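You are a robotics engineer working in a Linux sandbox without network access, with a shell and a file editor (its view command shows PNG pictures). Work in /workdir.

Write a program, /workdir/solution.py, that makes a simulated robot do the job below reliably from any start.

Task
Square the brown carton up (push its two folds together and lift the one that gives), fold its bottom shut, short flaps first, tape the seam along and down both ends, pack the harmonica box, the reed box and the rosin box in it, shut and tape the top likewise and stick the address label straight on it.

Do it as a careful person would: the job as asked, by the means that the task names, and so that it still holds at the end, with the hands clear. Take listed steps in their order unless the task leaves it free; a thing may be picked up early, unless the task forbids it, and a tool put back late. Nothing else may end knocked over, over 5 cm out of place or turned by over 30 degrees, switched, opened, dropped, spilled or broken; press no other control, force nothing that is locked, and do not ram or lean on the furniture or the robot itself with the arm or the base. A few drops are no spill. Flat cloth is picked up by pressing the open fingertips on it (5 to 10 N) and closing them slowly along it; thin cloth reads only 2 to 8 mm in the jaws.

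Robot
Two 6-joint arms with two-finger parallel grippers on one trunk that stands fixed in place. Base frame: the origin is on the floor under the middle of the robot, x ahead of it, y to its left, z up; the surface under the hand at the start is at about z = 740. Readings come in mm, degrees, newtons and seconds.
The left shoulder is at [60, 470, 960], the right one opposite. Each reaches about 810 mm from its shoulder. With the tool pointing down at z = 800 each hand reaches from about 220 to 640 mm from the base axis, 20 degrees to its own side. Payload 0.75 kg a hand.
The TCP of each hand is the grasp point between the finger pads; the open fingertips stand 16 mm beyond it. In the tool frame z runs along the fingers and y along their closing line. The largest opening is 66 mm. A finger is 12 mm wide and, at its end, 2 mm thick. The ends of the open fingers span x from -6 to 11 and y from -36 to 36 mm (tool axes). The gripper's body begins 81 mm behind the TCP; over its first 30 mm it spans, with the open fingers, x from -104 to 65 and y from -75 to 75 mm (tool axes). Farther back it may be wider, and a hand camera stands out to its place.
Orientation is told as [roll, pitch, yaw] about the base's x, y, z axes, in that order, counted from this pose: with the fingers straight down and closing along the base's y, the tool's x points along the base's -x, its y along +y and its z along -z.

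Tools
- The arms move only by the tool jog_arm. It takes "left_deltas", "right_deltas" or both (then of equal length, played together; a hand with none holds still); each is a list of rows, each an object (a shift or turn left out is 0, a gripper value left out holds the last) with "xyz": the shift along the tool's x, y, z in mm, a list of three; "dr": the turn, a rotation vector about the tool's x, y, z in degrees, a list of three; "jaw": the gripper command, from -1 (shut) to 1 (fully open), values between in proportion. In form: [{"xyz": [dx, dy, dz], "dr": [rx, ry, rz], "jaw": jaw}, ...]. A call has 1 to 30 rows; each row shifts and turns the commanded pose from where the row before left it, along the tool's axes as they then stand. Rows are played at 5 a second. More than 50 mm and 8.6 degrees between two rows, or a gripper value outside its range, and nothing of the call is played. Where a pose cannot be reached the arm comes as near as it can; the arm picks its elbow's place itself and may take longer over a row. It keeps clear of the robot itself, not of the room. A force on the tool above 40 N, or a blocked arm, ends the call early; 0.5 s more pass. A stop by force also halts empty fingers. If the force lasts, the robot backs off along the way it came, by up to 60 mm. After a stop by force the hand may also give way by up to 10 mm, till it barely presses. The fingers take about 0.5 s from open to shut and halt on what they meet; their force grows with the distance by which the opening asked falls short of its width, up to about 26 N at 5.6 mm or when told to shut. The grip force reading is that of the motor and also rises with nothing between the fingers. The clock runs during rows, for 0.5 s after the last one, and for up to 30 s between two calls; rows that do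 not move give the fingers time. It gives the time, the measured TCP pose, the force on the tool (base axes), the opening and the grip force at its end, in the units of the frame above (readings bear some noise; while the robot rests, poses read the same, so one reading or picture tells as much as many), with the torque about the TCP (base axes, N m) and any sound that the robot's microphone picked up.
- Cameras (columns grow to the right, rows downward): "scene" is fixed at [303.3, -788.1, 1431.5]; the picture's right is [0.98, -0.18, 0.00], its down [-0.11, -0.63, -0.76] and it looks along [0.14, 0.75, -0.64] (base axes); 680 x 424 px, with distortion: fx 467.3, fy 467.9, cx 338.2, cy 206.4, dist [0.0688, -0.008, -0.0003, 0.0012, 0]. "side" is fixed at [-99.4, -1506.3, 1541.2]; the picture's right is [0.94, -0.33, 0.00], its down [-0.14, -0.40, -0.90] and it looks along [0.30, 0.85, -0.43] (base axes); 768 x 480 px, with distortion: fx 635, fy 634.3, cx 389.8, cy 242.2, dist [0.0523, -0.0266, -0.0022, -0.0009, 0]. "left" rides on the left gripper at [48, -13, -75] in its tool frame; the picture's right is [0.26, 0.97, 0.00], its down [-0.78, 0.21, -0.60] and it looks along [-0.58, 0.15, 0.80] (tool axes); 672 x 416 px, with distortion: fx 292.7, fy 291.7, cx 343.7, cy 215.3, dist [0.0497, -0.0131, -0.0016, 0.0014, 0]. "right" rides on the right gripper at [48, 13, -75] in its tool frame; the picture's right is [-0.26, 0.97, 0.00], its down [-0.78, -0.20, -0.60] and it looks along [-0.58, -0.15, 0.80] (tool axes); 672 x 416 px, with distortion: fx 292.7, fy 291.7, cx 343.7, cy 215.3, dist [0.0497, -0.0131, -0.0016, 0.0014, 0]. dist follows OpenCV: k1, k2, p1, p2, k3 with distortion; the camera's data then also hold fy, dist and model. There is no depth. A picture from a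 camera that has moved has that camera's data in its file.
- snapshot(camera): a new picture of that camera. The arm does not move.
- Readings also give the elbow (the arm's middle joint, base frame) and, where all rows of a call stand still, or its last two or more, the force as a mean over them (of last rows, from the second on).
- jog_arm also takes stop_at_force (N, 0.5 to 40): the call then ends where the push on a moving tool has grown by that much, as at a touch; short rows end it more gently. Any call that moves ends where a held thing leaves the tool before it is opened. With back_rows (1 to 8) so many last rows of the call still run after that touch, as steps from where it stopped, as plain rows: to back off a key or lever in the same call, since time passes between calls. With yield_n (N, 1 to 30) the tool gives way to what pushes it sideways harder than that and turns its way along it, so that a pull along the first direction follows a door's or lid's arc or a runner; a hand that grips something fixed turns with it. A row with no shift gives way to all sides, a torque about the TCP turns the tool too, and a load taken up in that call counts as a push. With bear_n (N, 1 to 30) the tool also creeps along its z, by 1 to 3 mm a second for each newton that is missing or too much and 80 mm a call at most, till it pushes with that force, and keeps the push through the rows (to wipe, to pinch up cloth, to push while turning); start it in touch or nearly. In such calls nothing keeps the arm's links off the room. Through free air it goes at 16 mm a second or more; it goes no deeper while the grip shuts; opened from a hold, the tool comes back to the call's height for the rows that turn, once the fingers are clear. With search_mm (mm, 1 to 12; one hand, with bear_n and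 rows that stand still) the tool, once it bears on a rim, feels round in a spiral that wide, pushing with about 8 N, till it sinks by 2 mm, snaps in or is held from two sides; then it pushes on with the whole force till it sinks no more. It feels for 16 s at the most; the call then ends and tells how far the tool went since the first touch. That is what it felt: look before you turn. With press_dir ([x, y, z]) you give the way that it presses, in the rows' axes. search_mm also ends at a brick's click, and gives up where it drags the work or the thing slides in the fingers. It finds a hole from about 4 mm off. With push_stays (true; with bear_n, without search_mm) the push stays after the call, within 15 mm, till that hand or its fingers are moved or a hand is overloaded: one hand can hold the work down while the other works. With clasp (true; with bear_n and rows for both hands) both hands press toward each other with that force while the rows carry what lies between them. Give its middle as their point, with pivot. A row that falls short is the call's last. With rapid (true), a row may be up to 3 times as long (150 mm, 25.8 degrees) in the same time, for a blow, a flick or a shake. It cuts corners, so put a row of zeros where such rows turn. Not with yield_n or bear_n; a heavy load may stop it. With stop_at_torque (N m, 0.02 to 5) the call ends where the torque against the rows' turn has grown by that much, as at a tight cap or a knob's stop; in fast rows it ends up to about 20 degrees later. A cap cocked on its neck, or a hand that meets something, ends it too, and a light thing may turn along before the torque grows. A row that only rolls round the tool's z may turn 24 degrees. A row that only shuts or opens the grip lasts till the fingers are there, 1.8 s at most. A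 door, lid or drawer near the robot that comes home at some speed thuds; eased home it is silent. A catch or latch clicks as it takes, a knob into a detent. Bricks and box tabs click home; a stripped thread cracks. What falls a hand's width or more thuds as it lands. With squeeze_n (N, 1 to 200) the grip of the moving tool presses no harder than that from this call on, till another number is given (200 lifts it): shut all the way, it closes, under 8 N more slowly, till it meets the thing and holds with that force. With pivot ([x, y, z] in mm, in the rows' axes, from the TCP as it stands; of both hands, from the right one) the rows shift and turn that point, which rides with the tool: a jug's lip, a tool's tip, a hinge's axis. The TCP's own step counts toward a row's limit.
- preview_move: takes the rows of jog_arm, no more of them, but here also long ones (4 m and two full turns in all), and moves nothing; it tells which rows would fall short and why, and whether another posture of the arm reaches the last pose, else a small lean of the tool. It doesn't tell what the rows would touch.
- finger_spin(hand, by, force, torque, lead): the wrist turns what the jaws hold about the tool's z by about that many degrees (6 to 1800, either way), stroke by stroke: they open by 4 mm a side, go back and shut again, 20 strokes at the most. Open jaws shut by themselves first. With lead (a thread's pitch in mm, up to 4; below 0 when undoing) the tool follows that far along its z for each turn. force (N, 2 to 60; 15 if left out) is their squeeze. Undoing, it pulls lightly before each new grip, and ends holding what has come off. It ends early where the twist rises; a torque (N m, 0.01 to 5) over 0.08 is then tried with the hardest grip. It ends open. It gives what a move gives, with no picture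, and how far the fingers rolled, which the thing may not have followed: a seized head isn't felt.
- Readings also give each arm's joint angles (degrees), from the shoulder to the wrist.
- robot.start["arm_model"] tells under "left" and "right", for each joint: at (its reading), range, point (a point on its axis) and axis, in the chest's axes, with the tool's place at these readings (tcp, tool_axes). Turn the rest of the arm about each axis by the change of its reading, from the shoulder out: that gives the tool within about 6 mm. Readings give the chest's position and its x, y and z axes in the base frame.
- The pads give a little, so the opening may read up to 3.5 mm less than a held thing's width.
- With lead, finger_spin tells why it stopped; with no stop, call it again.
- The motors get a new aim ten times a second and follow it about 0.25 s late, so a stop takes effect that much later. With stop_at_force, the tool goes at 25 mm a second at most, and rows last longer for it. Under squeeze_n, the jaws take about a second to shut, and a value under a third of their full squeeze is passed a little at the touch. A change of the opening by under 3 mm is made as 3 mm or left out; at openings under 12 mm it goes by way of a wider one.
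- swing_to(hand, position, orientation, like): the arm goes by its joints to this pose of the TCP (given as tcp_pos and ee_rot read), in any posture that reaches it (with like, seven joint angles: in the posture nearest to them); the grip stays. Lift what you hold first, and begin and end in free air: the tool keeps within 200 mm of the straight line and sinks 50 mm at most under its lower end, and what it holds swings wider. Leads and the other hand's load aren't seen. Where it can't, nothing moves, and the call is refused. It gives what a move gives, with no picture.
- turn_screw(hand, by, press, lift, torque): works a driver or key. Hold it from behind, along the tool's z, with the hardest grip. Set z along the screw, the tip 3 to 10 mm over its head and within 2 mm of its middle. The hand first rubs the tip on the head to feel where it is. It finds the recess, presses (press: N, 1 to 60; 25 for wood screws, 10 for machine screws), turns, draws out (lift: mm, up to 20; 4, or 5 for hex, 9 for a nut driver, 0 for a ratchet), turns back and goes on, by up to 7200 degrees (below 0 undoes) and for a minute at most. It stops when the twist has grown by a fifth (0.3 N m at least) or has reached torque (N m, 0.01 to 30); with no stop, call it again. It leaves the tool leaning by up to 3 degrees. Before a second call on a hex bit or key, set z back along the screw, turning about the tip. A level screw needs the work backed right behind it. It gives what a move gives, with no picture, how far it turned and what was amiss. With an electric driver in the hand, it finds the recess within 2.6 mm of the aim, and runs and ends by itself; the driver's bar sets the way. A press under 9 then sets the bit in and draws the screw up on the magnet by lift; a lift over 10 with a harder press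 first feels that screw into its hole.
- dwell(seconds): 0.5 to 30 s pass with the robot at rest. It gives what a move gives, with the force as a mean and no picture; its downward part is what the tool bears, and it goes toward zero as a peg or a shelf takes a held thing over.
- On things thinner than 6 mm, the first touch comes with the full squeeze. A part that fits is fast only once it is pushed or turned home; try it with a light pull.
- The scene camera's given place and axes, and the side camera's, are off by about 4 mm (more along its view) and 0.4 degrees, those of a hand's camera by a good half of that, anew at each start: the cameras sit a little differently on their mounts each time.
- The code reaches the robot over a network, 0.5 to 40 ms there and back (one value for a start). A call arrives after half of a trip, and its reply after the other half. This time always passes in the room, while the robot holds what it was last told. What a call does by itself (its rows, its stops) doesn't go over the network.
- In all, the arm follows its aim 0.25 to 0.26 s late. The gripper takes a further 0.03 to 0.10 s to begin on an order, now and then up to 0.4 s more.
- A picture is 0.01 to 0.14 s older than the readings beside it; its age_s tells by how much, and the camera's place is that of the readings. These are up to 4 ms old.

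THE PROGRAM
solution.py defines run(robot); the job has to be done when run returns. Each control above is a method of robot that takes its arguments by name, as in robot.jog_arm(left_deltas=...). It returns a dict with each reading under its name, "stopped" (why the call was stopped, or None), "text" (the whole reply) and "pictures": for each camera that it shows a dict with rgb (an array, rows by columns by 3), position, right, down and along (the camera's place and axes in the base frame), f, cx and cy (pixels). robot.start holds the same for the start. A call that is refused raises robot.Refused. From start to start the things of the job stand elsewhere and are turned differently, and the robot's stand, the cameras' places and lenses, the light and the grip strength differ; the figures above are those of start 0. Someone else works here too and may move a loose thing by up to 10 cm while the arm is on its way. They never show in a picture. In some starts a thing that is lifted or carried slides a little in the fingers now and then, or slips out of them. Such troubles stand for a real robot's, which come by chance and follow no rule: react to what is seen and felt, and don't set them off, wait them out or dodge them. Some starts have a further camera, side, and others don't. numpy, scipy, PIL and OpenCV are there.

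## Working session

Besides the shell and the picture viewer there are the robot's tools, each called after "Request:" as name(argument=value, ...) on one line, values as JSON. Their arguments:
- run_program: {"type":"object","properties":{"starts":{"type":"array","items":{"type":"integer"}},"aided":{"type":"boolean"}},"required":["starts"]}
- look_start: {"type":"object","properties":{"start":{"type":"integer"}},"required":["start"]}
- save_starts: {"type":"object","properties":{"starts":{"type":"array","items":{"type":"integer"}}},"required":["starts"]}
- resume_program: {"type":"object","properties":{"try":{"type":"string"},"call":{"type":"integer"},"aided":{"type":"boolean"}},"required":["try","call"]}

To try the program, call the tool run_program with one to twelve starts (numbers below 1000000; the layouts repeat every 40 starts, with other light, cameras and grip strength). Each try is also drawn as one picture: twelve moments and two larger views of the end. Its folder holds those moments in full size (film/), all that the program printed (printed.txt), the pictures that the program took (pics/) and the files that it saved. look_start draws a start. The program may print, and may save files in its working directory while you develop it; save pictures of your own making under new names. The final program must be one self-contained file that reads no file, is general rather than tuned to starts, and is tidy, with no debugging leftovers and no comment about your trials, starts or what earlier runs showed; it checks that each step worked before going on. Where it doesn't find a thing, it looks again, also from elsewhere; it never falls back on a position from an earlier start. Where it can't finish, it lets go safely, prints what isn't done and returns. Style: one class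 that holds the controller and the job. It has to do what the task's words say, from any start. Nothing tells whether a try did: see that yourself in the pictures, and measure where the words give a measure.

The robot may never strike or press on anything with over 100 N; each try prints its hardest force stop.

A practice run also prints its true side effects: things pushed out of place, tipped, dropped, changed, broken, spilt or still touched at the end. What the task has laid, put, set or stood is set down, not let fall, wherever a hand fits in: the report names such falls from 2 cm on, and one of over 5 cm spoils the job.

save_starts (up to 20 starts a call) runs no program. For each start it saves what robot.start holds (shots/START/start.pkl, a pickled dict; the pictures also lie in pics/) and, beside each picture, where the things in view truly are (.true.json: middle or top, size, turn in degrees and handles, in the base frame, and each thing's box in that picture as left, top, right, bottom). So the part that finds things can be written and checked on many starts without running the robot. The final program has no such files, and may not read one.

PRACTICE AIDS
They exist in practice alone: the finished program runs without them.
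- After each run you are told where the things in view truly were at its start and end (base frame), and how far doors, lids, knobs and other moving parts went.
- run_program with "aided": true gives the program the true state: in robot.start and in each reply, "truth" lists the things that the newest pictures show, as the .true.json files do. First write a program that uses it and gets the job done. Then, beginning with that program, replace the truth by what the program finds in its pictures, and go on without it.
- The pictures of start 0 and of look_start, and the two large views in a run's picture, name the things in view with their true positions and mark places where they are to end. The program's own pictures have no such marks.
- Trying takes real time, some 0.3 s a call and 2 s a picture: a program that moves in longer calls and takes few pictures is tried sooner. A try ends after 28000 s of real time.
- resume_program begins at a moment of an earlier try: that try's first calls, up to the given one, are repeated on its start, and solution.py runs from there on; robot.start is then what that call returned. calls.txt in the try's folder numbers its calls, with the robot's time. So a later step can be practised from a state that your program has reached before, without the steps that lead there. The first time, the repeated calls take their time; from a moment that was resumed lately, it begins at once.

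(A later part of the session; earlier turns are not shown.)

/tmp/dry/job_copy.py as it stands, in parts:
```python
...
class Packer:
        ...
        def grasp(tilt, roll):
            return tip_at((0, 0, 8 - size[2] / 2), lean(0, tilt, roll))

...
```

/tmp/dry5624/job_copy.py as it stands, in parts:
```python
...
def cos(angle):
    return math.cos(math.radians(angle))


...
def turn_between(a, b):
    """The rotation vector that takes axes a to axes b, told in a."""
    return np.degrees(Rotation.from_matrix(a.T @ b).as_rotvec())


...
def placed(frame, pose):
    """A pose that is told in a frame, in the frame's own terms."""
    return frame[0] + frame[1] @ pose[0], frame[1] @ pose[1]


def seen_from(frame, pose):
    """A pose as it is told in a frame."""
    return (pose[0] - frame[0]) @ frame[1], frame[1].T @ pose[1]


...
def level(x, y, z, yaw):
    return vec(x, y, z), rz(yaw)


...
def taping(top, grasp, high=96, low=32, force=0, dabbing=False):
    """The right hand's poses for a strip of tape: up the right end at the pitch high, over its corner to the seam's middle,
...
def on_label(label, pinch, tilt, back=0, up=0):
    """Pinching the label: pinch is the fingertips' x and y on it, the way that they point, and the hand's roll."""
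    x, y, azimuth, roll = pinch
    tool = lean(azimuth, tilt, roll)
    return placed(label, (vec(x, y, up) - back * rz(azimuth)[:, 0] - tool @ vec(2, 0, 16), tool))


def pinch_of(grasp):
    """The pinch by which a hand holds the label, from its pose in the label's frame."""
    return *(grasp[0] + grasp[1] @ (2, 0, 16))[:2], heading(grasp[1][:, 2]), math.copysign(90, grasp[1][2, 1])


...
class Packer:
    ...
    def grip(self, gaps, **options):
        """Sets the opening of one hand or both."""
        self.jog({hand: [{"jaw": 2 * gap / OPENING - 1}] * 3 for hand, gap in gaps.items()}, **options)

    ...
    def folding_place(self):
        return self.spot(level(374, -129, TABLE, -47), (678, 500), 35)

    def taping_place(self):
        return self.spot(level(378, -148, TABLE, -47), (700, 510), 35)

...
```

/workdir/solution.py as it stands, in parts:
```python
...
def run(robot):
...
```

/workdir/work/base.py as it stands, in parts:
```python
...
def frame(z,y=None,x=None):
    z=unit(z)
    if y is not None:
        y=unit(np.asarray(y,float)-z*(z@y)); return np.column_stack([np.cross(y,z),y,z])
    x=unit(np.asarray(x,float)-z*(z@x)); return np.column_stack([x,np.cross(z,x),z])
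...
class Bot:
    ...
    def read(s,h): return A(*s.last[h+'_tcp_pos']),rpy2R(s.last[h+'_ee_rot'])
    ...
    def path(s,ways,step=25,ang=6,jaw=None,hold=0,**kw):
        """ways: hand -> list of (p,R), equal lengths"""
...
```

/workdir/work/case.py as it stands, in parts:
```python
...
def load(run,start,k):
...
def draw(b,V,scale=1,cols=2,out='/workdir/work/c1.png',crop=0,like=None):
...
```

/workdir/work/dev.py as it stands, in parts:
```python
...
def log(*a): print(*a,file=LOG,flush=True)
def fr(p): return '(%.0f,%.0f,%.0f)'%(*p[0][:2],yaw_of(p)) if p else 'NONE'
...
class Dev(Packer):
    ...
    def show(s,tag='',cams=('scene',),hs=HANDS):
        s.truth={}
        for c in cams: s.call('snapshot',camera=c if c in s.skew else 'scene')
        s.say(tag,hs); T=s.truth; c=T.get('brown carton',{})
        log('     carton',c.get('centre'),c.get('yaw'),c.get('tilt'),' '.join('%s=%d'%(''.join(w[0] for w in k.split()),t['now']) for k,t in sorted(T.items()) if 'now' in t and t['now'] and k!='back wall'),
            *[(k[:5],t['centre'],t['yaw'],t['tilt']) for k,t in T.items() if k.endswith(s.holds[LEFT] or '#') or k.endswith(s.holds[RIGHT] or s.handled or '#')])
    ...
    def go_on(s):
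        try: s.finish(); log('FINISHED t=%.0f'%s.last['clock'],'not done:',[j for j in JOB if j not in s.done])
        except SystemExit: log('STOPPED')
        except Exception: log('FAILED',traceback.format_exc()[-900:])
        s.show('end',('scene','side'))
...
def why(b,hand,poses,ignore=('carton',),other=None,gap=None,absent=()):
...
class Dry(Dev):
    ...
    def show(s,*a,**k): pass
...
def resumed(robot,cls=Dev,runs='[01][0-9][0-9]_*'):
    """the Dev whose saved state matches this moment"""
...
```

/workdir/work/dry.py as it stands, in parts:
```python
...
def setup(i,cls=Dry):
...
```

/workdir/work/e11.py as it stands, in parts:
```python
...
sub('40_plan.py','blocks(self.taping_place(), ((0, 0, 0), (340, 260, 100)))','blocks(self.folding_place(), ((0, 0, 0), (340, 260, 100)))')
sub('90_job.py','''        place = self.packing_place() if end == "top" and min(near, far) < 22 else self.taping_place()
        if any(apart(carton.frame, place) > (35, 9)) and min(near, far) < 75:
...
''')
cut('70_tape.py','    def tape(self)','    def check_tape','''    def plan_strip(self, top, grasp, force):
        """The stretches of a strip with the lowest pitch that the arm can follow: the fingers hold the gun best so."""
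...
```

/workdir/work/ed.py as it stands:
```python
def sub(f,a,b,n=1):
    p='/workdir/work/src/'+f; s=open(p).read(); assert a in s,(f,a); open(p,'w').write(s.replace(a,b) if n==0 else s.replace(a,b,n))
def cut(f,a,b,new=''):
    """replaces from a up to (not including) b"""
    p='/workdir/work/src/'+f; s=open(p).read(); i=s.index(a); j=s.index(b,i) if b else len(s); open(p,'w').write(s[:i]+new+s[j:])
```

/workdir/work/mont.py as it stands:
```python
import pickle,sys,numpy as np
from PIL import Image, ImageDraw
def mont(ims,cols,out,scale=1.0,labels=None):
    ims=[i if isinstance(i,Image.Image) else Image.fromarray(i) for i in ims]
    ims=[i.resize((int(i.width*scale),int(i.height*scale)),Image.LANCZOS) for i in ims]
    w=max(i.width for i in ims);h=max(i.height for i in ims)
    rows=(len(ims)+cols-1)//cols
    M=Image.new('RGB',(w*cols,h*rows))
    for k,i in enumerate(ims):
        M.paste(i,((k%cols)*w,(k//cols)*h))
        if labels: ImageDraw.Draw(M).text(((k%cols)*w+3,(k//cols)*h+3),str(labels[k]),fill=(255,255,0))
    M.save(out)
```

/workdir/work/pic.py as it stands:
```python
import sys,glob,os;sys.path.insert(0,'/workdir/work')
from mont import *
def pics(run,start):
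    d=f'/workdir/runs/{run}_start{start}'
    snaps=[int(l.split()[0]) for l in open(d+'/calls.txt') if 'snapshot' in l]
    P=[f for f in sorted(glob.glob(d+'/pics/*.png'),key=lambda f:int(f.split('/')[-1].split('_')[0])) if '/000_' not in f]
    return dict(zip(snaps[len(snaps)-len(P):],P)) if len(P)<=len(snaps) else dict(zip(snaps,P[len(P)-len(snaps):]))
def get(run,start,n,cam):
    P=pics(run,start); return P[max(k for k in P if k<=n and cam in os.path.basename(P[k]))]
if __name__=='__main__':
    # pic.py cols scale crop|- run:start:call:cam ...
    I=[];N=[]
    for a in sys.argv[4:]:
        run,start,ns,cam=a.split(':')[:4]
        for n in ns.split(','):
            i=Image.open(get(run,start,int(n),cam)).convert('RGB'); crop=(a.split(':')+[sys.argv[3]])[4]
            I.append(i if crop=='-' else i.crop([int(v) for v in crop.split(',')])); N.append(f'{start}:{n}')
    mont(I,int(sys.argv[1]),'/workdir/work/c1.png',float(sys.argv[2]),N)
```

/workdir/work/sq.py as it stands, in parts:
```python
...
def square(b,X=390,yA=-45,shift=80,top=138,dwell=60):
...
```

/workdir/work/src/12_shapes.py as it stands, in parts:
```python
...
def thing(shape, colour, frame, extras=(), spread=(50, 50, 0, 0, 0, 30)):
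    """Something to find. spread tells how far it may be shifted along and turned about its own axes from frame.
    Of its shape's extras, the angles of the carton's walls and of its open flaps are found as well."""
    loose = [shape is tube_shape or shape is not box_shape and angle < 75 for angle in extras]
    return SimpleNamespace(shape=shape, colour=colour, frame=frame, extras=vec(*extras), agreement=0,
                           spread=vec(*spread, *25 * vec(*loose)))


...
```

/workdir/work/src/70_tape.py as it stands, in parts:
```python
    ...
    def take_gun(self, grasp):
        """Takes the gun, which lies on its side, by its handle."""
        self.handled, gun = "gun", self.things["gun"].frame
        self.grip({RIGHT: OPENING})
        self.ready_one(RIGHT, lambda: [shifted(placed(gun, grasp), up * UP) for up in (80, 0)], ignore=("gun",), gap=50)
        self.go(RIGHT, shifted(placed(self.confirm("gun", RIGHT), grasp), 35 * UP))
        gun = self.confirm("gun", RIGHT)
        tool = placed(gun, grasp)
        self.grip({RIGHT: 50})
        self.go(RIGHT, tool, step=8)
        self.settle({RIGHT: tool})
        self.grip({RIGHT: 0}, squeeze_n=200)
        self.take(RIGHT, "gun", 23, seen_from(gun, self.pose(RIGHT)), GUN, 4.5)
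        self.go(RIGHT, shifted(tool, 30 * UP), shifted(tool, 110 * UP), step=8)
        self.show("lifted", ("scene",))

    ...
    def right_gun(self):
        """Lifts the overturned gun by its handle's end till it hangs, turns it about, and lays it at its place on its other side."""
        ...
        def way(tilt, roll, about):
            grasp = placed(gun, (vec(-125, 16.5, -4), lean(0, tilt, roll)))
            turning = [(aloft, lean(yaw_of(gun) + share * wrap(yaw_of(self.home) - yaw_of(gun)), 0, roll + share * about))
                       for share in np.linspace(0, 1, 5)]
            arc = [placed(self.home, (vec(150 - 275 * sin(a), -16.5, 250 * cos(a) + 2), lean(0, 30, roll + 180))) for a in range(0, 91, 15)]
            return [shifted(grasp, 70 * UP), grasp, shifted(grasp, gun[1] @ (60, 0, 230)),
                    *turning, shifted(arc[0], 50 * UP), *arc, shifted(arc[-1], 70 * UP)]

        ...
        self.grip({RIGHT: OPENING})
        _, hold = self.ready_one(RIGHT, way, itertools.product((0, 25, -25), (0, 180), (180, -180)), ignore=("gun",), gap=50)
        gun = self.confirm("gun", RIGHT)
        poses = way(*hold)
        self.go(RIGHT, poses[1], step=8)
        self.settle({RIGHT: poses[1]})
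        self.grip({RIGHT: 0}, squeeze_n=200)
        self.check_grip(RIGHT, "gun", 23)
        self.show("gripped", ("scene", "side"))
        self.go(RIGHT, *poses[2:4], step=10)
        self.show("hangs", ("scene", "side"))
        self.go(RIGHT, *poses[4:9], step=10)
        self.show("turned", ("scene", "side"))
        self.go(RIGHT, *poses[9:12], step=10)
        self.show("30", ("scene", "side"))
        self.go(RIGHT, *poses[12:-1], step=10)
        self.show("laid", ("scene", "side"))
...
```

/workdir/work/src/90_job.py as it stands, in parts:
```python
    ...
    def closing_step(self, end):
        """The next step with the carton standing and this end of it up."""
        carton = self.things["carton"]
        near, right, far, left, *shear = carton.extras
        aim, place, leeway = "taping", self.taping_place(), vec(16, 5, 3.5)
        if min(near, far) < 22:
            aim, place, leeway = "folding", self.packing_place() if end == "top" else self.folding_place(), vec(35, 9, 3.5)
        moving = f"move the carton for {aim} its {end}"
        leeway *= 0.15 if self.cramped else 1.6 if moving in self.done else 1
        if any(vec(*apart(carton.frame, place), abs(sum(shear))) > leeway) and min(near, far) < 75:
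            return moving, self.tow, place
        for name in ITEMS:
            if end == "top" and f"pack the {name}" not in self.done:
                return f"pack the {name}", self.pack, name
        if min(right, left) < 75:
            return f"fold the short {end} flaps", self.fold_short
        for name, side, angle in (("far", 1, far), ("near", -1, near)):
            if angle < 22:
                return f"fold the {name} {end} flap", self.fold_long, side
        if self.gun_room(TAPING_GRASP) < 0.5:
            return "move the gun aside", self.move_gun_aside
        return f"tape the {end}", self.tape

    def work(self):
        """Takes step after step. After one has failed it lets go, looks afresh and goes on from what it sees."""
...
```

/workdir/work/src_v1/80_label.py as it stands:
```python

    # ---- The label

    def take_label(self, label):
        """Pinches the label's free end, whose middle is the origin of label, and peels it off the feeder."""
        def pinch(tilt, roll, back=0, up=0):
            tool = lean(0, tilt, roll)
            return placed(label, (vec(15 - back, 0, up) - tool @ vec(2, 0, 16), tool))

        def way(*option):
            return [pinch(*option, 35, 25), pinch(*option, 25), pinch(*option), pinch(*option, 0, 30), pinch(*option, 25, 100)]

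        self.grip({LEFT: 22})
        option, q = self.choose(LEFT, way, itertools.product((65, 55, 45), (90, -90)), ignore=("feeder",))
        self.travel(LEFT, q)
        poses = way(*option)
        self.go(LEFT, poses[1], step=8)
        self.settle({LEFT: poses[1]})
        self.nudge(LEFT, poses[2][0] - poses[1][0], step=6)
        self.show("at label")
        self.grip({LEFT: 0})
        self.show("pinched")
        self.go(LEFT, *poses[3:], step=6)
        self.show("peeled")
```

```bash
cd /workdir; head -24 runs/076_start12/log.txt | cut -c1-230 | sed 's/\[490.0, -165.0, 742.0\] -90.0 0 lw=2 rw=2//'; python3 - <<'E'
import re,subprocess
L=open('/workdir/runs/076_start12/log.txt').read()
ns=re.findall(r'^(?:gripped|hangs|turned|30|laid) #(\d+)',L,re.M)[:10]
print(ns)
subprocess.run(['python3','/workdir/work/pic.py','5','1','330,100,620,400','076:12:%s:side'%','.join(ns)])
E
```

```text
resuming /workdir/runs/074_start12/s2.pkl
   chosen ('right', (0, 0, 180)) score 26
    case1/3 gun  (514,-586,10)  err [ 5.7  3.7 -0.1]  a0.77 tilt 0 
gripped #53 L p[ 336  470 1092] e[-2  0  0] F[1 0 0] g66.0 R p[ 398 -621  773] e[-1 -3  0] F[ 2 -1  2] g21.8
     carton [490.0, -165.0, 742.0] -90.0 0 rw=2 ('blue ', [514.0, -586.0, 769.0], 10.0, 0)
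hangs #57 L p[ 336  470 1092] e[-2  0  0] F[ 2 -1  0] g66.0 R p[ 380 -554 1079] e[ 0 -1 -6] F[ 7 -2 -1] g21.6
     carton [490.0, -165.0, 742.0] -90.0 0 rw=2 ('blue ', [415.0, -535.0, 945.0], 13.0, 75)
turned #62 L p[ 336  471 1092] e[-2  0  0] F[1 0 0] g66.0 R p[ 632 -507 1060] e[-1 -2 -7] F[-12   1  -8] g21.6
     carton [490.0, -165.0, 742.0] -90.0 0 rw=2 ('blue ', [664.0, -514.0, 921.0], 30.0, 102)
30 #65 L p[ 336  471 1092] e[-2  0  0] F[0 0 0] g66.0 R p[ 509 -561  981] e[ 1  2 -3] F[ 8 -2  0] g21.8
     carton [490.0, -165.0, 742.0] -90.0 0 rw=2 ('blue ', [592.0, -542.0, 867.0], 27.0, 131)
laid #68 L p[ 336  471 1092] e[-2  0  0] F[1 0 1] g66.0 R p[ 387 -620  775] e[3 0 8] F[-7  3 25] g21.8
     carton [490.0, -165.0, 742.0] -90.0 0 rw=2 ('blue ', [514.0, -582.0, 767.0], 25.0, 176)
   chosen ('right', (-28.278849631958604, 35, 470, 45)) score 32
    case2/3 gun NOT FOUND
   chosen ('right', (36.72115036804139, 48, 470, -90)) score 31
    case3/6 gun NOT FOUND
   chosen ('right', (-33.27884963195861, 35, 470, 45)) score 31
    case4/9 gun NOT FOUND
TROUBLE the gun isn't found
== s3 #83 t=191 21:57 look the table over
== s4 #83 t=191 21:57 put the reed box aside
   reed box left [-0.6  0.  -0.8] score 17
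    case5/3 reed box  (483,76,-171)  err [ 2.9  0.8 -0.4]  a0.95 tilt 0 
['53', '57', '62', '65', '68', '100', '128', '155']
```

```bash
cd /workdir/work; python3 - <<'E'
from case import *
b,V,G,c=load('076',12,3); t=c['truth']['blue tape gun']; print(t,fr(G[1].frame))
g=thing(overturned_shape,'blue',level(*t['centre'],t['yaw'])); b.fit([g],V); print(fr(g.frame),g.agreement)
draw(b,V,1,3,'/workdir/work/c2.png',crop=170)
g=G[1]; b.fit([g],V); print(fr(g.frame),g.agreement)
E
```

```text
{'name': 'blue tape gun', 'centre': [508.0, -575.0, 767.0], 'size': [307.0, 125.0, 58.0], 'yaw': 24.0, 'tilt': 176, 'foot_top_z': [727.0, 808.0], 'handles': [[416.0, -597.0, 761.0]]} (490,-553,25)
(512,-568,24) 0.551219512195122
(513,-567,24) 0.4854368932038835
```

View /workdir/work/c2.png

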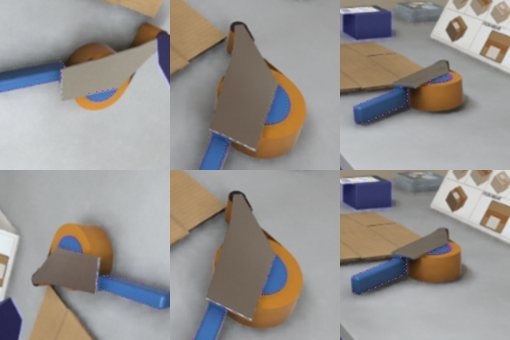

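```bash
cd /workdir/work; python3 - <<'E'
from case import *
for run,st,k in (('076',12,2),('076',12,3),('076',12,4),('074',17,76),('074',17,80),('074',17,84),('074',17,88),('074',17,92)):
    b,V,G,c=load(run,st,k); t=c['truth']['blue tape gun']; out=[]
    for sh in (gun_shape,overturned_shape):
        g=thing(sh,'blue',level(*t['centre'][:2],769,t['yaw'])); b.fit([g],V[-3:]); out.append('%.2f'%g.agreement)
    print(run,k,out,fr(g.frame),t['centre'],t['yaw'],t['tilt'])
E
```

```text
076 2 ['0.20', '0.75'] (511,-572,25) [511.0, -577.0, 767.0] 25.0 175
076 3 ['0.25', '0.81'] (510,-568,24) [508.0, -575.0, 767.0] 24.0 176
076 4 ['0.25', '0.78'] (506,-566,23) [505.0, -571.0, 767.0] 23.0 176
074 76 ['0.23', '0.65'] (435,-649,32) [439.0, -653.0, 767.0] 31.0 176
074 80 ['0.25', '0.69'] (426,-642,29) [429.0, -645.0, 767.0] 29.0 176
074 84 ['0.27', '0.59'] (417,-631,28) [418.0, -634.0, 768.0] 27.0 174
074 88 ['0.22', '0.71'] (406,-625,26) [410.0, -627.0, 767.0] 26.0 176
074 92 ['0.24', '0.69'] (398,-615,24) [400.0, -616.0, 767.0] 24.0 174
```

```bash
cd /workdir; python3 - <<'E'
import sys; sys.path.insert(0,'work')
from ed import *
sub('70_tape.py','250 * cos(a) + 2)','248 * cos(a) + 6)')
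E
cat > solution.py <<'E'
import sys; sys.path.insert(0,'/workdir/work')
from dev import *
def run(robot):
    b=resumed(robot); home=b.home; g=b.things['gun']
    conf=b.confirm
    b.confirm=lambda name,*h: placed(conf(name,*h),level(0,-33,9,0))
    b.home=placed(home,level(-40,13,0,30))
    try: b.right_gun()
    except RuntimeError as e: log('TROUBLE',e)
    del b.confirm; b.home=home
    b.stop_at='aside'; b.go_on()
E
```

```text
(no output)
```

Request:
resume_program(try="074_start12", call=41, aided=true)

```text
start 12: the program ran to its end; ended at 221 s after 69 calls; force stops 0; side effects: none; picture: runs/077_start12/film.png
truly, at the start (base frame, mm): brown carton middle [490.0, -165.0, 742.0], turned -90.0 degrees; harmonica box middle [390.0, 198.0, 755.0], turned 37.0 degrees; brown carton inside top [445.0, -165.0, 828.0], turned -90.0 degrees; reed box middle [483.0, 76.0, 753.0], turned 9.0 degrees; rosin box middle [496.0, 236.0, 754.0], turned 71.0 degrees; address label middle [620.0, 70.0, 815.0], turned -90.0 degrees; brown carton left bottom flap middle [400.0, -130.0, 749.0], turned to 0.0 degrees (shut 90.0, open 0.0); brown carton front bottom flap middle [396.0, -165.0, 742.0], turned to 0.0 degrees (shut 90.0, open 0.0); brown carton left wall middle [490.0, -130.0, 749.0], turned to 2.0 degrees (shut 90.0, open 0.0); brown carton back bottom flap middle [396.0, -335.0, 752.0], turned to 0.0 degrees (shut 90.0, open 0.0); brown carton right bottom flap middle [400.0, -370.0, 745.0], turned to -0.0 degrees (shut 90.0, open 0.0); brown carton back wall middle [490.0, -335.0, 752.0], turned to 178.0 degrees (shut 90.0, open 0.0); brown carton left top flap middle [580.0, -130.0, 749.0], turned to 0.0 degrees (shut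 90.0, open 0.0); brown carton front top flap middle [584.0, -165.0, 742.0], turned to 0.0 degrees (shut 90.0, open 0.0); label feeder middle [646.0, 70.0, 777.0], turned -90.0 degrees; brown carton right wall middle [490.0, -370.0, 745.0], turned to 2.0 degrees (shut 90.0, open 0.0)
truly, at the end (base frame, mm): harmonica box middle [390.0, 198.0, 755.0], turned 37.0 degrees; brown carton inside top [473.0, -151.0, 828.0], turned -115.0 degrees; reed box middle [483.0, 76.0, 753.0], turned 9.0 degrees; rosin box middle [496.0, 236.0, 754.0], turned 71.0 degrees; address label middle [620.0, 70.0, 815.0], turned -90.0 degrees; blue tape gun middle [505.0, -588.0, 769.0], turned 10.0 degrees; brown carton right bottom flap middle [344.0, -317.0, 745.0], turned to 0.0 degrees (shut 90.0, open 0.0); brown carton right wall middle [425.0, -356.0, 745.0], turned to 2.0 degrees (shut 90.0, open 0.0); brown carton back bottom flap middle [355.0, -283.0, 752.0], turned to 0.0 degrees (shut 90.0, open 0.0)
truly, parts that move: brown carton left bottom flap turns from 90 (shut) to 0 (open) degrees: 0 at the start, 0 to 0 on the way, 0 at the end; brown carton front bottom flap turns from 90 (shut) to 0 (open) degrees: 0 at the start, 0 to 0 on the way, 0 at the end; brown carton left wall turns from 90 (shut) to 0 (open) degrees: 2 at the start, 2 to 2 on the way, 2 at the end; brown carton back bottom flap turns from 90 (shut) to 0 (open) degrees: 0 at the start, 0 to 0 on the way, 0 at the end; brown carton right bottom flap turns from 90 (shut) to 0 (open) degrees: -0 at the start, -0 to -0 on the way, 0 at the end; brown carton back wall turns from 90 (shut) to 0 (open) degrees: 178 at the start, 178 to 178 on the way, 178 at the end; brown carton left top flap turns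 from 90 (shut) to 0 (open) degrees: 0 at the start, 0 to 0 on the way, 0 at the end; brown carton front top flap turns from 90 (shut) to 0 (open) degrees: 0 at the start, 0 to 0 on the way, 0 at the end
```

```bash
cd /workdir; cat runs/077_start12/log.txt | cut -c1-230 | sed 's/L p.*g6[56].[0-9] R/R/; s/ l\?r\?w=2//g' | head -40
```

```text
resuming /workdir/runs/074_start12/s2.pkl
   chosen ('right', (0, 0, 180)) score 32
    case1/3 gun  (514,-586,10)  err [ 5.8  3.8 -0.1]  a0.77 tilt 0 
gripped #53 R p[ 395 -619  771] e[-2 -1 -1] F[ 2 -1 -1] g21.8
     carton None None None ('blue ', [514.0, -585.0, 769.0], 9.0, 0)
hangs #57 R p[ 380 -577 1080] e[ 0 -1 -5] F[ 7 -3 -2] g21.6
     carton None None None ('blue ', [410.0, -559.0, 941.0], 13.0, 78)
turned #61 R p[ 599 -494 1068] e[-1 -2 -5] F[-10   1  -8] g21.6
     carton None None None ('blue ', [635.0, -490.0, 926.0], 44.0, 106)
30 #64 R p[ 495 -579  987] e[ 1  1 -3] F[ 9 -3 -2] g21.8
     carton None None None btf=0 ('blue ', [569.0, -540.0, 868.0], 42.0, 130)
laid #67 R p[ 389 -668  779] e[0 0 4] F[-3  2 12] g21.8
     carton None None None btf=0 ('blue ', [506.0, -594.0, 767.0], 40.0, 176)
   chosen ('right', (-32.442649282042915, 35, 470, 0)) score 32
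    case2/3 gun  (502,-591,39)  err [1.2 6.  0.7]  a0.83 tilt 176 
== s3 #74 t=162 22:01 look the table over
== s4 #74 t=162 22:01 turn the gun back over
   chosen ('right', (25, 180, -180)) score 12
    case3/3 gun  (499,-589,38)  err [1.7 8.1 0.5]  a0.67 tilt 176 BAD
gripped #86 R p[ 396 -648  767] e[2 0 1] F[0 1 3] g21.8
     carton None None None btf=0 ('blue ', [499.0, -589.0, 767.0], 39.0, 176)
hangs #90 R p[ 380 -582 1080] e[ 0 -1 -5] F[ 1 -2 -8] g21.6
     carton None None None btf=0 ('blue ', [396.0, -594.0, 951.0], 97.0, 91)
turned #95 R p[ 664 -575 1066] e[-2 -2 -7] F[-16   3 -10] g21.8
     carton None None None btf=0 ('blue ', [708.0, -555.0, 943.0], 10.0, 65)
30 #98 R p[ 532 -595  987] e[ 1  0 -3] F[ 9 -2 -2] g21.8
     carton None None None btf=0 ('blue ', [595.0, -573.0, 876.0], 10.0, 54)
laid #101 R p[ 396 -621  777] e[ 0 -2  2] F[-1  0 11] g21.8
     carton None None None btf=0 ('blue ', [506.0, -588.0, 773.0], 10.0, 6)
   chosen ('right', (-0.491252336750593, 48, 470, 0)) score 32
    case4/3 gun  (505,-588,10)  err [2.9 4.8 1. ]  a0.78 tilt 0 
== s5 #108 t=220 22:02 put the reed box aside
STOPPED
end #110 R p[ 216 -585 1044] e[1 2 1] F[ 2  1 -3] g65.8
     carton None None None ('blue ', [505.0, -588.0, 769.0], 10.0, 0)
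```

```bash
cd /workdir; python3 - <<'E'
import sys; sys.path.insert(0,'work')
from ed import *
cut('70_tape.py','        self.show("gripped", ("scene", "side"))','        self.grip({RIGHT: 50})\n        self.go(RIGHT, poses[-1], step=10)\n        self.locate_gun','''        self.go(RIGHT, *poses[2:-1], step=10)
        self.show("laid")
''')
E
cat work/src/80_label.py; grep -H "LABEL" runs/07[24]_*/log.txt runs/068_*/log.txt | cut -c6-150
```

```text
    # ---- The label

    def label_sides(self, hand):
        """The long flaps on which the other hand can hold the label down when this one lays it there."""
        top = self.things["carton"].frame
        return [(side,) for side in (1, -1) if any(self.rate(OTHER[hand], pinning(label_place(top, hand, side), *hold), ("carton",))[0] > 5
                                                   for hold in PINNING_HOLDS)]

    def label_holds(self, *azimuths):
        """A hand, and the ways in which it can pinch the label at one of azimuths, peel it off and lay it on the carton."""
        label, top = self.things["label"].frame, self.things["carton"].frame
        for azimuth, hand in itertools.product(azimuths, HANDS):
            holds = [(pinch, tilt) for roll in (90, -90) for pinch in [(-46, 0, azimuth, roll)] for tilt in (65, 55)
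                     if self.best_score(hand, lambda: peeling(label, pinch, tilt), ignore=("label",), gap=22) > 1
                     and self.best_score(hand, lambda side: laying(label_place(top, hand, side), pinch), self.label_sides(hand), ignore=("carton",)) > 3]
            if holds:
                return hand, holds
        return None

    def clear_feeder(self):
        """Drags the shut carton to where it leaves a hand room in front of the feeder, if there is such a place."""
        carton = self.things["carton"]

        def serves(frame):
            self.register("carton", moved(carton, frame))
            holds = self.label_holds(0)
            self.register("carton", carton)
            return holds

        shifts = sorted(itertools.product(range(-60, 121, 20), range(-160, 261, 20)), key=lambda by: math.hypot(*by))
        for about, by in itertools.product((0, -40), shifts):
            goal = placed(shifted(carton.frame, (*by, 0)), level(0, 0, 0, about))
            rim = np.vstack([carried(frame, rim_of(LENGTH, BREADTH, (-50,))) for frame in between(carton.frame, goal, 5)[1:]])
            toward = unit(self.things["label"].frame[0] - goal[0])
            if (rim[:, 0].min() > max(self.edge - 45, 190) and room_between(rim, self.obstacles("carton", "table")) > 6
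                    and all(serves(shifted(goal, off * toward)) for off in (8, -4))):
                if about:
                    return self.drag("carton", goal, TURNING_SPOTS, HANDS)
                if self.drag_alone("carton", goal, [UP]):
                    return

    def take_label(self):
        """Pinches the end of the label that overhangs the feeder, and peels it off."""
        label = self.locate("label").frame
        if not self.label_holds(0):
            self.clear_feeder()
        hand, holds = self.label_holds(0, -15, 15, -30, 30) or (LEFT, [])
        self.clear_for(hand)
        self.grip({hand: 22})
        poses, (pinch, _) = self.ready_one(hand, lambda *hold: peeling(label, *hold), holds, ignore=("label",))
        self.confirm("label", hand)
        self.go(hand, poses[1], step=8)
        self.settle({hand: poses[1]})
        self.nudge(hand, poses[2][0] - poses[1][0], step=6)
        self.show("at label", (hand,))
        self.grip({hand: 0}, squeeze_n=200)
        self.go(hand, *poses[3:], step=6)
        self.holds[hand], self.grasp[hand] = "label", on_label(ORIGIN, pinch, 90)
        self.show("peeled", (hand, "scene"))

    def stick_label(self, hand):
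        """Lays the label lengthwise on a long flap, and holds it there with the other hand while this one lets go."""
        top, pinch, helper = self.things["carton"].frame, pinch_of(self.grasp[hand]), OTHER[hand]
        self.nudge(hand, (top[0][2] + 130 - self.goal(hand)[0][2]) * UP)
        _, (side,) = self.ready_one(hand, lambda side: laying(label_place(top, hand, side), pinch), self.label_sides(hand), ignore=("carton",))
        azimuth = yaw_of(label_place(top, helper, side))
        self.look(helper, self.pose(hand)[0] + 60 * self.pose(hand)[1][:, 2],
                  itertools.product((azimuth, azimuth + 45 * SIDE[hand]), (35, 48), (300, 380)))
        pinch = pinch_of(self.in_hand(hand, (6, 6, 8, 4, 10, 10)))
        self.note("pinch", vec(*pinch))
        place = label_place(self.confirm("carton"), hand, side)
        poses = laying(place, pinch)
        self.go(hand, poses[1])
        self.settle({hand: poses[1]})
        self.show("over", ("left", "scene", "right"))
        self.nudge(hand, poses[2][0] - poses[1][0], step=5)
        self.holds[hand] = None
        self.done.add("lay the label on")
        self.grip({helper: 0})
        (above, on), _ = self.ready_one(helper, lambda *hold: pinning(place, *hold), PINNING_HOLDS, ignore=("carton",))
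        self.go(helper, on, pressing(helper, on, -6 * UP), step=6)
        self.show("pressed", ("left", "scene"))
        self.grip({hand: 10})
        self.go(hand, *poses[3:5], step=4)
        self.go(hand, poses[5])
        self.go(helper, above)
        self.show("let go", ("left", "scene"))

    def press_label(self):
        """Finds the label on the carton, and dabs it down from its middle outward with the nearer hand's open fingers."""
        top = self.things["carton"].frame
        label = self.locate("label on top", *[thing(label_shape, "white", placed(top, level(0, y, 3, 0))) for y in (LABEL_PLACE, -LABEL_PLACE)]).frame
        del self.room["label on top"]
        self.note("LABEL", seen_from(top, label)[0], yaw_of(seen_from(top, label)))
        hand = LEFT if label[0][1] > 0 else RIGHT

        def dab(hold, x, height=0, force=0):
            return pressing(hand, placed(label, tip_at((x, 0, height), lean(*hold))), -force * UP)

        self.clear_for(hand)
        self.grip({hand: 44})
        _, hold = self.ready_one(hand, lambda *hold: [dab(hold, 0, 50), dab(hold, -50), dab(hold, 50)],
                                 itertools.product((0, 180), (0, 15, 30), (0, 180)), ignore=("carton",))
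        for gap, xs in ((44, (0, -17, -34, -50, 17, 34, 50)), (6, (42, 8, -25, -46))):
            self.grip({hand: gap})
            for x in xs:
                self.go(hand, dab(hold, x, 14), step=12)
                self.go(hand, dab(hold, x), dab(hold, x, force=5), dab(hold, x), dab(hold, x, 14), step=6)
        self.go(hand, dab(hold, x, 60))
        self.show("dabbed", ("left", "scene"))
074_start15/log.txt:   LABEL [-4.5 39.9  3. ] 2.6146022103584814
074_start16/log.txt:   LABEL [  0.8 -42.7   3. ] 2.8066163676446676
074_start18/log.txt:   LABEL [-1.9 36.3  3. ] 0.7398202898224617
074_start22/log.txt:   LABEL [-4.1 35.3  3. ] 1.3810005254163689
074_start3/log.txt:   LABEL [-3.8 36.6  3. ] -0.16163308621008018
074_start6/log.txt:   LABEL [-0.4 39.2  3. ] 2.9429783213255387
074_start7/log.txt:   LABEL [-2.3 36.5  3. ] 1.1888069448706695
074_start9/log.txt:   LABEL [-4.2 34.8  3. ] 0.6675433480027312
068_start0/log.txt:   LABEL [-1.7 48.3  3. ] 6.893878647319933
068_start1/log.txt:   LABEL [-4.7 34.9  3. ] 0.6371040809166051
068_start11/log.txt:   LABEL [-1.4 36.8  3. ] 1.7499652363958842
068_start2/log.txt:   LABEL [-2.3 36.4  3. ] 2.453113146174619
068_start8/log.txt:   LABEL [ -4.1 -42.6   3. ] -0.31672821102266835
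```

```bash
cd /workdir; for r in 068_start0 074_start6 074_start15 074_start3; do echo $r; awk '/^== /{on=($0~"label")} on' runs/$r/log.txt | grep -v "^     carton\|chosen\|^at label\|^peeled\|^let go\|^end\|^pressed" | cut -c1-200; done
```

```text
068_start0
== s21 #879 t=1618 19:24 take the label
    case76/4 label  (549,38,-2)  err [-6.   1.5 -0. ]  a0.95 tilt 0 
    case77/3 label  (549,38,-2)  err [-6.7  0.5 -0.1]  a0.95 tilt 0 
== s22 #900 t=1649 19:24 lay the label on
    case78 in_hand label shift [-0.2 -9.5  4.6] turn [-5.3 -3.1 -7.2] fit [ 396.5 -113.9  938.5] tilt 28.0 pitch 26.7 truth {'centre': [401.0, -105.0, 925.0], 'yaw': -132.0, 'tilt': 43}
   pinch [-46.9   3.9   7.4  90. ]
    case79/2 carton uprigh (388,-139,-42) [90.3 90.8 90.3 91.6] err [-3.5  1.3  0.3] [-0. -1. -0. -2.] a0.84 tilt 90 
over #916 L p[367 -69 950] e[-1 -2  5] F[ 1 -2  3] g0.0 R p[ 405 -252 1082] e[-3  3 -2] F[-4 -2 -3] g65.8
== s23 #928 t=1680 19:25 press the label down
    case80/4 label on top  (421,-102,-35)  err [-5.7  1.1  0.2]  a0.95 tilt 0 
   LABEL [-1.7 48.3  3. ] 6.893878647319933
dabbed #965 L p[ 343  472 1095] e[-2  4 -1] F[1 0 0] g65.8 R p[371 -71 918] e[-2  0 -5] F[-1 -1 -4] g5.9
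FINISHED t=1752 not done: []
074_start6
== s23 #774 t=1494 21:20 take the label
    case63/4 label  (470,120,0)  err [-5.2  2.2  0.4]  a0.95 tilt 0 
    case64/3 label  (470,120,0)  err [-5.1 -1.7  1.1]  a0.71 tilt 0 
== s24 #794 t=1527 21:21 lay the label on
    case65 in_hand label shift [-0.7 -0.3 -5.5] turn [-4.1  3.8 -3. ] fit [ 403.1 -103.9  937.2] tilt 33.8 pitch 33.3 truth {'centre': [407.0, -103.0, 931.0], 'yaw': -132.0, 'tilt': 43}
   pinch [-45.5  -2.3   2.9 -90. ]
    case66/2 carton uprigh (390,-137,-42) [90.2 90.  90.3 90. ] err [-3.8  2.8  0.1] [-0.  0. -0.  0.] a0.84 tilt 90 
over #813 L p[368 -66 951] e[-2 -1  0] F[-3  6  1] g0.0 R p[ 413 -252 1092] e[-1  0  1] F[-6 -2 -3] g65.7
== s25 #825 t=1568 21:22 press the label down
    case67/4 label on top  (419,-104,-39)  err [-6.9 -1.2  0. ]  a0.88 tilt 0 
   LABEL [-0.4 39.2  3. ] 2.9429783213255387
dabbed #864 L p[ 343  473 1092] e[-7  2 -3] F[ 1 -1  0] g66.0 R p[372 -75 922] e[ 0 -2  0] F[ 0  0 -4] g5.7
074_start15
== s22 #733 t=1376 21:19 take the label
    case60/4 label  (570,20,0)  err [-0.6  2.6  0.1]  a0.80 tilt 0 
    case61/2 carton uprigh (387,-136,-42) [90.2 90.9 90.3 90.1] err [-0.5  4.1  0.2] [-0. -1. -0. -0.] a0.90 tilt 90 
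dragged #750 L p[ 339  469 1097] e[-2  1  1] F[ 2 -1  2] g66.1 R p[ 357 -136  860] e[3 0 8] F[-5 -6  6] g0.0
    case62/4 carton uprigh (363,-133,-42) [90.2 90.9 90.3 90. ] err [-4.1 -1.4 -0.3] [-0. -1. -0.  0.] a0.56 tilt 90 
    case63/3 label  (570,20,0)  err [0.  2.4 0.3]  a0.73 tilt 0 
== s23 #775 t=1433 21:19 lay the label on
    case64 in_hand label shift [-1.5 -4.6 -2.2] turn [ 0.4  3.7 -1.7] fit [ 374.3 -100.7  931.5] tilt 34.5 pitch 34.5 truth {'centre': [374.0, -96.0, 925.0], 'yaw': -131.0, 'tilt': 44}
   pinch [-44.7   3.3   1.7 -90. ]
    case65/2 carton uprigh (363,-133,-42) [90.2 90.9 90.3 90. ] err [-0.6  4.6  0.2] [-0. -1. -0.  0.] a0.82 tilt 90 
over #791 L p[349 -55 949] e[1 2 2] F[-2  4  2] g0.0 R p[ 388 -246 1088] e[1 1 5] F[-4 -2 -3] g66.1
== s24 #803 t=1463 21:20 press the label down
    case66/4 label on top  (390,-97,-39)  err [-4.4  0.9 -0.2]  a0.78 tilt 0 
   LABEL [-4.5 39.9  3. ] 2.6146022103584814
dabbed #842 L p[ 335  470 1094] e[-6  2 -2] F[0 0 0] g66.1 R p[349 -68 919] e[ 0 -2 -2] F[ 1  1 -4] g5.9
FINISHED t=1544 not done: []
074_start3
== s23 #752 t=1452 21:20 take the label
    case61/4 label  (521,46,1)  err [-0.4 -0.7  0.3]  a0.89 tilt 0 
    case62/3 label  (521,46,1)  err [-1.5 -0.5  0.3]  a0.95 tilt 0 
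== s24 #773 t=1483 21:21 lay the label on
    case63 in_hand label shift [ -2.    0.8 -10. ] turn [-0.3  9.9 -0.4] fit [ 400.  -105.2  926.2] tilt 40.4 pitch 40.4 truth {'centre': [400.0, -106.0, 926.0], 'yaw': -133.0, 'tilt': 43}
   pinch [-45.1  -1.1   0.3  90. ]
    case64/2 carton uprigh (385,-142,-43) [90.3 91.3 90.4 91.7] err [ 0.6  0.2 -0. ] [-0. -1. -0. -2.] a0.91 tilt 90 
over #789 L p[368 -76 952] e[0 0 1] F[-3  6  0] g0.0 R p[ 409 -261 1082] e[ 2  0 -2] F[-4 -1 -2] g65.8
== s25 #801 t=1514 21:22 press the label down
    case65/4 label on top  (409,-114,-43)  err [-1.3  1.1 -0.2]  a0.86 tilt 0 
   LABEL [-3.8 36.6  3. ] -0.16163308621008018
dabbed #838 L p[ 344  471 1096] e[-2  0  1] F[1 0 1] g65.8 R p[371 -81 919] e[-1 -1 -3] F[-1  0 -3] g5.7
FINISHED t=1587 not done: []
```

```bash
cd /workdir/work; cat > lab.py <<'E'
from case import *
C=[]
for f in sorted(glob.glob('/workdir/runs/074_start*/case*.pkl')+glob.glob('/workdir/runs/068_start*/case*.pkl')):
    c=pickle.load(open(f,'rb'))
    if c['name']=='label' and 'spread' in c:
        run,st=f.split('/')[3].split('_start'); L=open(os.path.dirname(f)+'/log.txt').read()
        try: az=float(re.findall(r'pinch \[ *\S+ +\S+ +(\S+)',L)[-1]); y=float(re.findall(r'LABEL .*\] (\S+)',L)[-1])
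        except IndexError: continue
        C.append((run,st,az-y,load(run,int(st),int(f[-7:-4]))))
print('true az',vec(*[c[2] for c in C]))
def trial(droop,spread,reaches=(14,10,7,4,3,3)):
    E=[];A=[];P=[];Y=[]
    for run,st,az,(b,V,G,c) in C:
        fr0=placed(placed(G[0].frame,(vec(-46,0,0),ry(droop))),level(46,0,0,0))
        g=thing(label_shape,'white',fr0,(),spread); b.fit([g],V,reaches); p=pinch_of(seen_from(g.frame,c['pose']))
        E.append(p[2]-az); A.append(g.agreement*100); P.append(np.degrees(np.arcsin(-g.frame[1][2,0]))); Y.append(p[1])
    print(droop,spread,'\n err',vec(*E),'rms %.1f'%np.sqrt(np.mean(np.square(E))),'\n  a',vec(*A).round(),'\n  pitch',vec(*P).round(),'\n  y',vec(*Y))
if __name__=='__main__':
    trial(0,(6,6,8,4,10,10)); trial(12,(6,6,8,4,10,10)); trial(12,(4,4,3,2,3,10)); trial(12,(3,4,2,1,1.5,4))
E
python3 lab.py
```

```text
true az [ 0.5  0.3  0.7  0.7  0.2 -0.9  0.5 -1.1  0.2  0.5 -0.   0.4  0.6]
0 (6, 6, 8, 4, 10, 10) 
 err [ 6.9  0.6  1.7  2.4 -0.3  2.6  2.8  0.8  1.4 -0.1  2.9  1.2  0.7] rms 2.5 
  a [41. 57. 70. 76. 56. 68. 71. 59. 70. 52. 60. 60. 72.] 
  pitch [27. 40. 35. 34. 40. 35. 34. 40. 39. 40. 33. 34. 39.] 
  y [ 3.9 -4.   0.6 -0.3 -2.7  3.3 -1.4 -2.9 -4.6 -1.1 -2.3 -1.7 -3.2]
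12 (6, 6, 8, 4, 10, 10) 
 err [ 0.3  0.9 -0.5 -0.9 -0.4  0.7 -0.4  0.2  1.2 -0.1  1.6  0.1  0.5] rms 0.7 
  a [69. 63. 87. 91. 57. 74. 82. 63. 69. 53. 75. 62. 68.] 
  pitch [40. 40. 42. 42. 40. 41. 42. 41. 39. 40. 39. 37. 39.] 
  y [ 0.8 -4.3  0.7  0.8 -2.8  2.2 -1.2 -1.6 -4.3 -1.1 -3.1 -1.8 -3. ]
12 (4, 4, 3, 2, 3, 10) 
 err [ 0.3  0.9 -0.5 -0.9 -0.4  0.7 -0.5  1.   0.9 -0.1  1.6  0.1  0.4] rms 0.8 
  a [69. 62. 86. 91. 56. 77. 82. 61. 69. 52. 75. 62. 68.] 
  pitch [40. 40. 42. 42. 40. 41. 42. 40. 39. 40. 39. 37. 39.] 
  y [ 0.9 -4.3  0.7  0.8 -2.8  2.  -1.1 -3.2 -3.9 -1.1 -3.1 -1.9 -2.9]
12 (3, 4, 2, 1, 1.5, 4) 
 err [ 0.4  0.7 -0.5 -0.9 -0.3  0.7 -0.6  1.   0.2 -0.8  1.5  0.4  0. ] rms 0.7 
  a [72. 62. 86. 90. 58. 76. 83. 57. 65. 56. 75. 67. 68.] 
  pitch [40. 40. 42. 42. 40. 41. 42. 40. 41. 41. 39. 38. 39.] 
  y [ 0.8 -4.1  0.7  0.8 -3.   2.  -1.1 -3.2 -2.7  0.  -3.  -3.  -2.6]
```

```bash
cd /workdir; python3 - <<'E'
import sys; sys.path.insert(0,'work')
from ed import *
sub('80_label.py','on_label(ORIGIN, pinch, 90)','on_label(ORIGIN, pinch, 102)  # it droops from the fingers')
E
cat work/stub.py; cat work/dryall; NOISE=1 timeout 560 work/dryall 2>&1 | cut -c1-200 | tail -30
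```

```text
import sys; sys.path.insert(0,'/workdir/work')
from dev import *
def run(robot):
    Dev.fix=False; Dev(robot).go_on()
#!/bin/bash
cd /workdir/work; export OMP_NUM_THREADS=1 OPENBLAS_NUM_THREADS=1
(python3 dry.py "list(${1:-range(40)})[::2]" > /tmp/d1.txt 2>&1 & python3 dry.py "list(${1:-range(40)})[1::2]" > /tmp/d2.txt 2>&1; wait)
cat /tmp/d1.txt /tmp/d2.txt | grep " OK " | awk '{printf "%s(%s) ",$1,$NF}'; echo; cat /tmp/d1.txt /tmp/d2.txt | grep -v "^Couldn\| OK \|^$" | cut -c1-220
0(2) 2(2) 4(2) 6(2) 8(2) 10(2) 12(2) 14(2) 16(2) 18(2) 20(2) 22(2) 24(2) 26(2) 28(2) 30(1) 32(2) 34(2) 36(2) 38(2) 1(2) 3(2) 5(2) 7(2) 9(2) 11(2) 13(2) 15(2) 17(2) 19(2) 21(2) 23(2) 25(2) 27(2) 29(2) 
    0 slide the flat carton clear -> there is no room or reach for the next mov
35 FAIL at recover: it didn't manage to tape the bottomTraceback (most recent call last):
  File "/workdir/work/dry.py", line 22, in <module>
    try: b.work(); r='OK'
         ~~~~~~^^
  File "/tmp/dry5988/job_copy.py", line 2130, in work
    raise RuntimeError(f"it didn't manage to {name}")
RuntimeError: it didn't manage to tape the bottom
 t=682 calls 265 cpu 33 min score -1000
    35 tape the bottom -> the gun doesn't reach along the seam
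    35 tape the bottom -> the gun doesn't reach along the seam
    35 tape the bottom -> the gun doesn't reach along the seam
    35 tape the bottom -> the gun doesn't reach along the seam
```

```bash
cd /workdir; pkill -f dry.py; cat work/dry.py | cut -c1-220; cd work; NOISE=1 timeout 300 python3 dry.py "[35]" v 2>&1 | grep -v "chosen" | cut -c1-200 | sed -n 1,60p | grep -A14 "tape the bottom" | head -40
```

```text
import sys,os; os.makedirs('/tmp/dry%d'%os.getpid(),exist_ok=True); os.chdir('/tmp/dry%d'%os.getpid()); sys.path.insert(0,'/workdir/work')
from dev import *
L=pickle.load(open('/workdir/work/layouts.pkl','rb'))
def setup(i,cls=Dry):
    b=cls(FakeRobot(i)); b.notes=[]; l=L[i]; f='/workdir/work/surv_%d.pkl'%i
    if os.path.exists(f):
        d=pickle.load(open(f,'rb')); l={**l,**d['frames']}; b.edge=d['edge']; b.room['clutter']=d['room']['clutter']
    else:
        b.edge=min(l['edge'],295)-3; b.room['clutter']=block((b.edge+440+200,-280,880),(400,480,280))
    b.end=max(l['left'],385); b.home=l['gun']
    b.register('carton',thing(flat_shape,'brown',level(*l['carton'][0][:2],TABLE,yaw_of(l['carton']))))
    b.register('gun',thing(gun_shape,'blue',l['gun'])); b.register('label',thing(label_shape,'white',l['label']))
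    for n in ITEMS: b.register(n,small_box(n,l[n],ITEMS[n][2]))
    for h in HANDS: b.aimed[h]=REST.copy()
    b.rng=np.random.default_rng([NOISE,i])
    if NOISE: b.edge+=6*b.rng.integers(-1,2)
    b.call('x')
    return b
if __name__=='__main__':
  for i in eval(sys.argv[1]):
    t0=time.time(); b=setup(i)
    try: b.work(); r='OK'
    except Exception as e: r='FAIL at %s: %s'%(b.at,e)+('' if type(e) is Exception else traceback.format_exc()[-600:])
    sc=[int(n.split('score ')[1].split('.')[0]) for n in b.notes if 'score ' in n]
    print(i,r,'t=%.0f calls %d cpu %.0f'%(b.last['clock'],b.n,time.time()-t0),'min score',str(min(sc or [0])),flush=True)
    for k,n in enumerate(b.notes):
        if n.startswith('TROUBLE'): print('   ',i,[m for m in b.notes[:k] if m.startswith('==')][-1][3:],'->',n[8:50])
    if len(sys.argv)>2: print('\n'.join(b.notes))
    elif r!='OK': print('\n'.join('     '+n[:230] for n in b.notes[-7:] if 'WHY' in n))
Couldn't tape the bottom: the gun doesn't reach along the seam.
Couldn't tape the bottom: the gun doesn't reach along the seam.
Couldn't tape the bottom: the gun doesn't reach along the seam.
Couldn't tape the bottom: the gun doesn't reach along the seam.
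35 FAIL at recover: it didn't manage to tape the bottomTraceback (most recent call last):
  File "/workdir/work/dry.py", line 22, in <module>
    try: b.work(); r='OK'
         ~~~~~~^^
  File "/tmp/dry6023/job_copy.py", line 2130, in work
    raise RuntimeError(f"it didn't manage to {name}")
RuntimeError: it didn't manage to tape the bottom
 t=682 calls 265 cpu 34 min score -1000
    35 tape the bottom -> the gun doesn't reach along the seam
    35 tape the bottom -> the gun doesn't reach along the seam
    35 tape the bottom -> the gun doesn't reach along the seam
    35 tape the bottom -> the gun doesn't reach along the seam
== look the table over
== put the reed box aside
reed box left [ 0.4  0.  -0.9] score 6
== put the harmonica box aside
harmonica box left [ 0.4  0.  -0.9] score 23
== put the rosin box aside
rosin box left [ 0.  0. -1.] score 24
== slide the flat carton clear
== square the carton
== stand the carton up
lift 35.0
== fold the short bottom flaps
== fold the far bottom flap
== fold the near bottom flap
== tape the bottom
taping score 2.999999999999929
TROUBLE the gun doesn't reach along the seam
== recover
== move the gun aside
== tape the bottom
taping score -1000
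TROUBLE the gun doesn't reach along the seam
== recover
== tape the bottom
```

```bash
cd /workdir/work; cat > t35.py <<'E'
from dry import *
b=setup(int(sys.argv[1])); print('edge',b.edge,'label',fr(b.things['label'].frame),'fold',fr(b.folding_place()),'tape',fr(b.taping_place()))
ps=b.plan_strip
def plan(top,grasp,force,dab):
    print('top',fr(top),'grasp pitch',turn_between(TAPING_GRASP[1],grasp[1]))
    for hl in ((96,32),(110,32),(96,20)):
        P=sum(taping(top,grasp,*hl),[]); print(hl,why(b,RIGHT,P))
    return ps(top,grasp,force,dab)
b.plan_strip=plan
st=b.stage
def stage(n):
    if n=='recover' or 'turn the carton' in n: raise SystemExit
    st(n)
b.stage=stage
b.work()
E
NOISE=1 python3 t35.py 35 | cut -c1-260
```

```text
edge 196.0 label (520,20,0) fold (374,-129,-47) tape (378,-148,-47)
top (378,-134,-51) grasp pitch [-0.   4.7 -0. ]
(96, 32) unreach [(13, 607)]
(110, 32) unreach [(13, 607)]
(96, 20) unreach [(13, 620), (14, 611), (16, 609)]
Couldn't tape the bottom: the gun doesn't reach along the seam.
```

```bash
cd /workdir; python3 - <<'E'
import sys; sys.path.insert(0,'work')
from ed import *
sub('90_job.py','self.taping_place(), vec(16, 5, 3.5)','self.taping_place(), vec(11, 4, 3.5)')
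E
cp work/stub.py solution.py; cp -r work/src work/src_v9; cd work; NOISE=1 timeout 500 ./dryall "[35,31,33,37,39,0]" | cut -c1-200
```

```text
35(2) 33(2) 39(2) 31(2) 37(2) 0(2) 
    0 slide the flat carton clear -> there is no room or reach for the next mov
```

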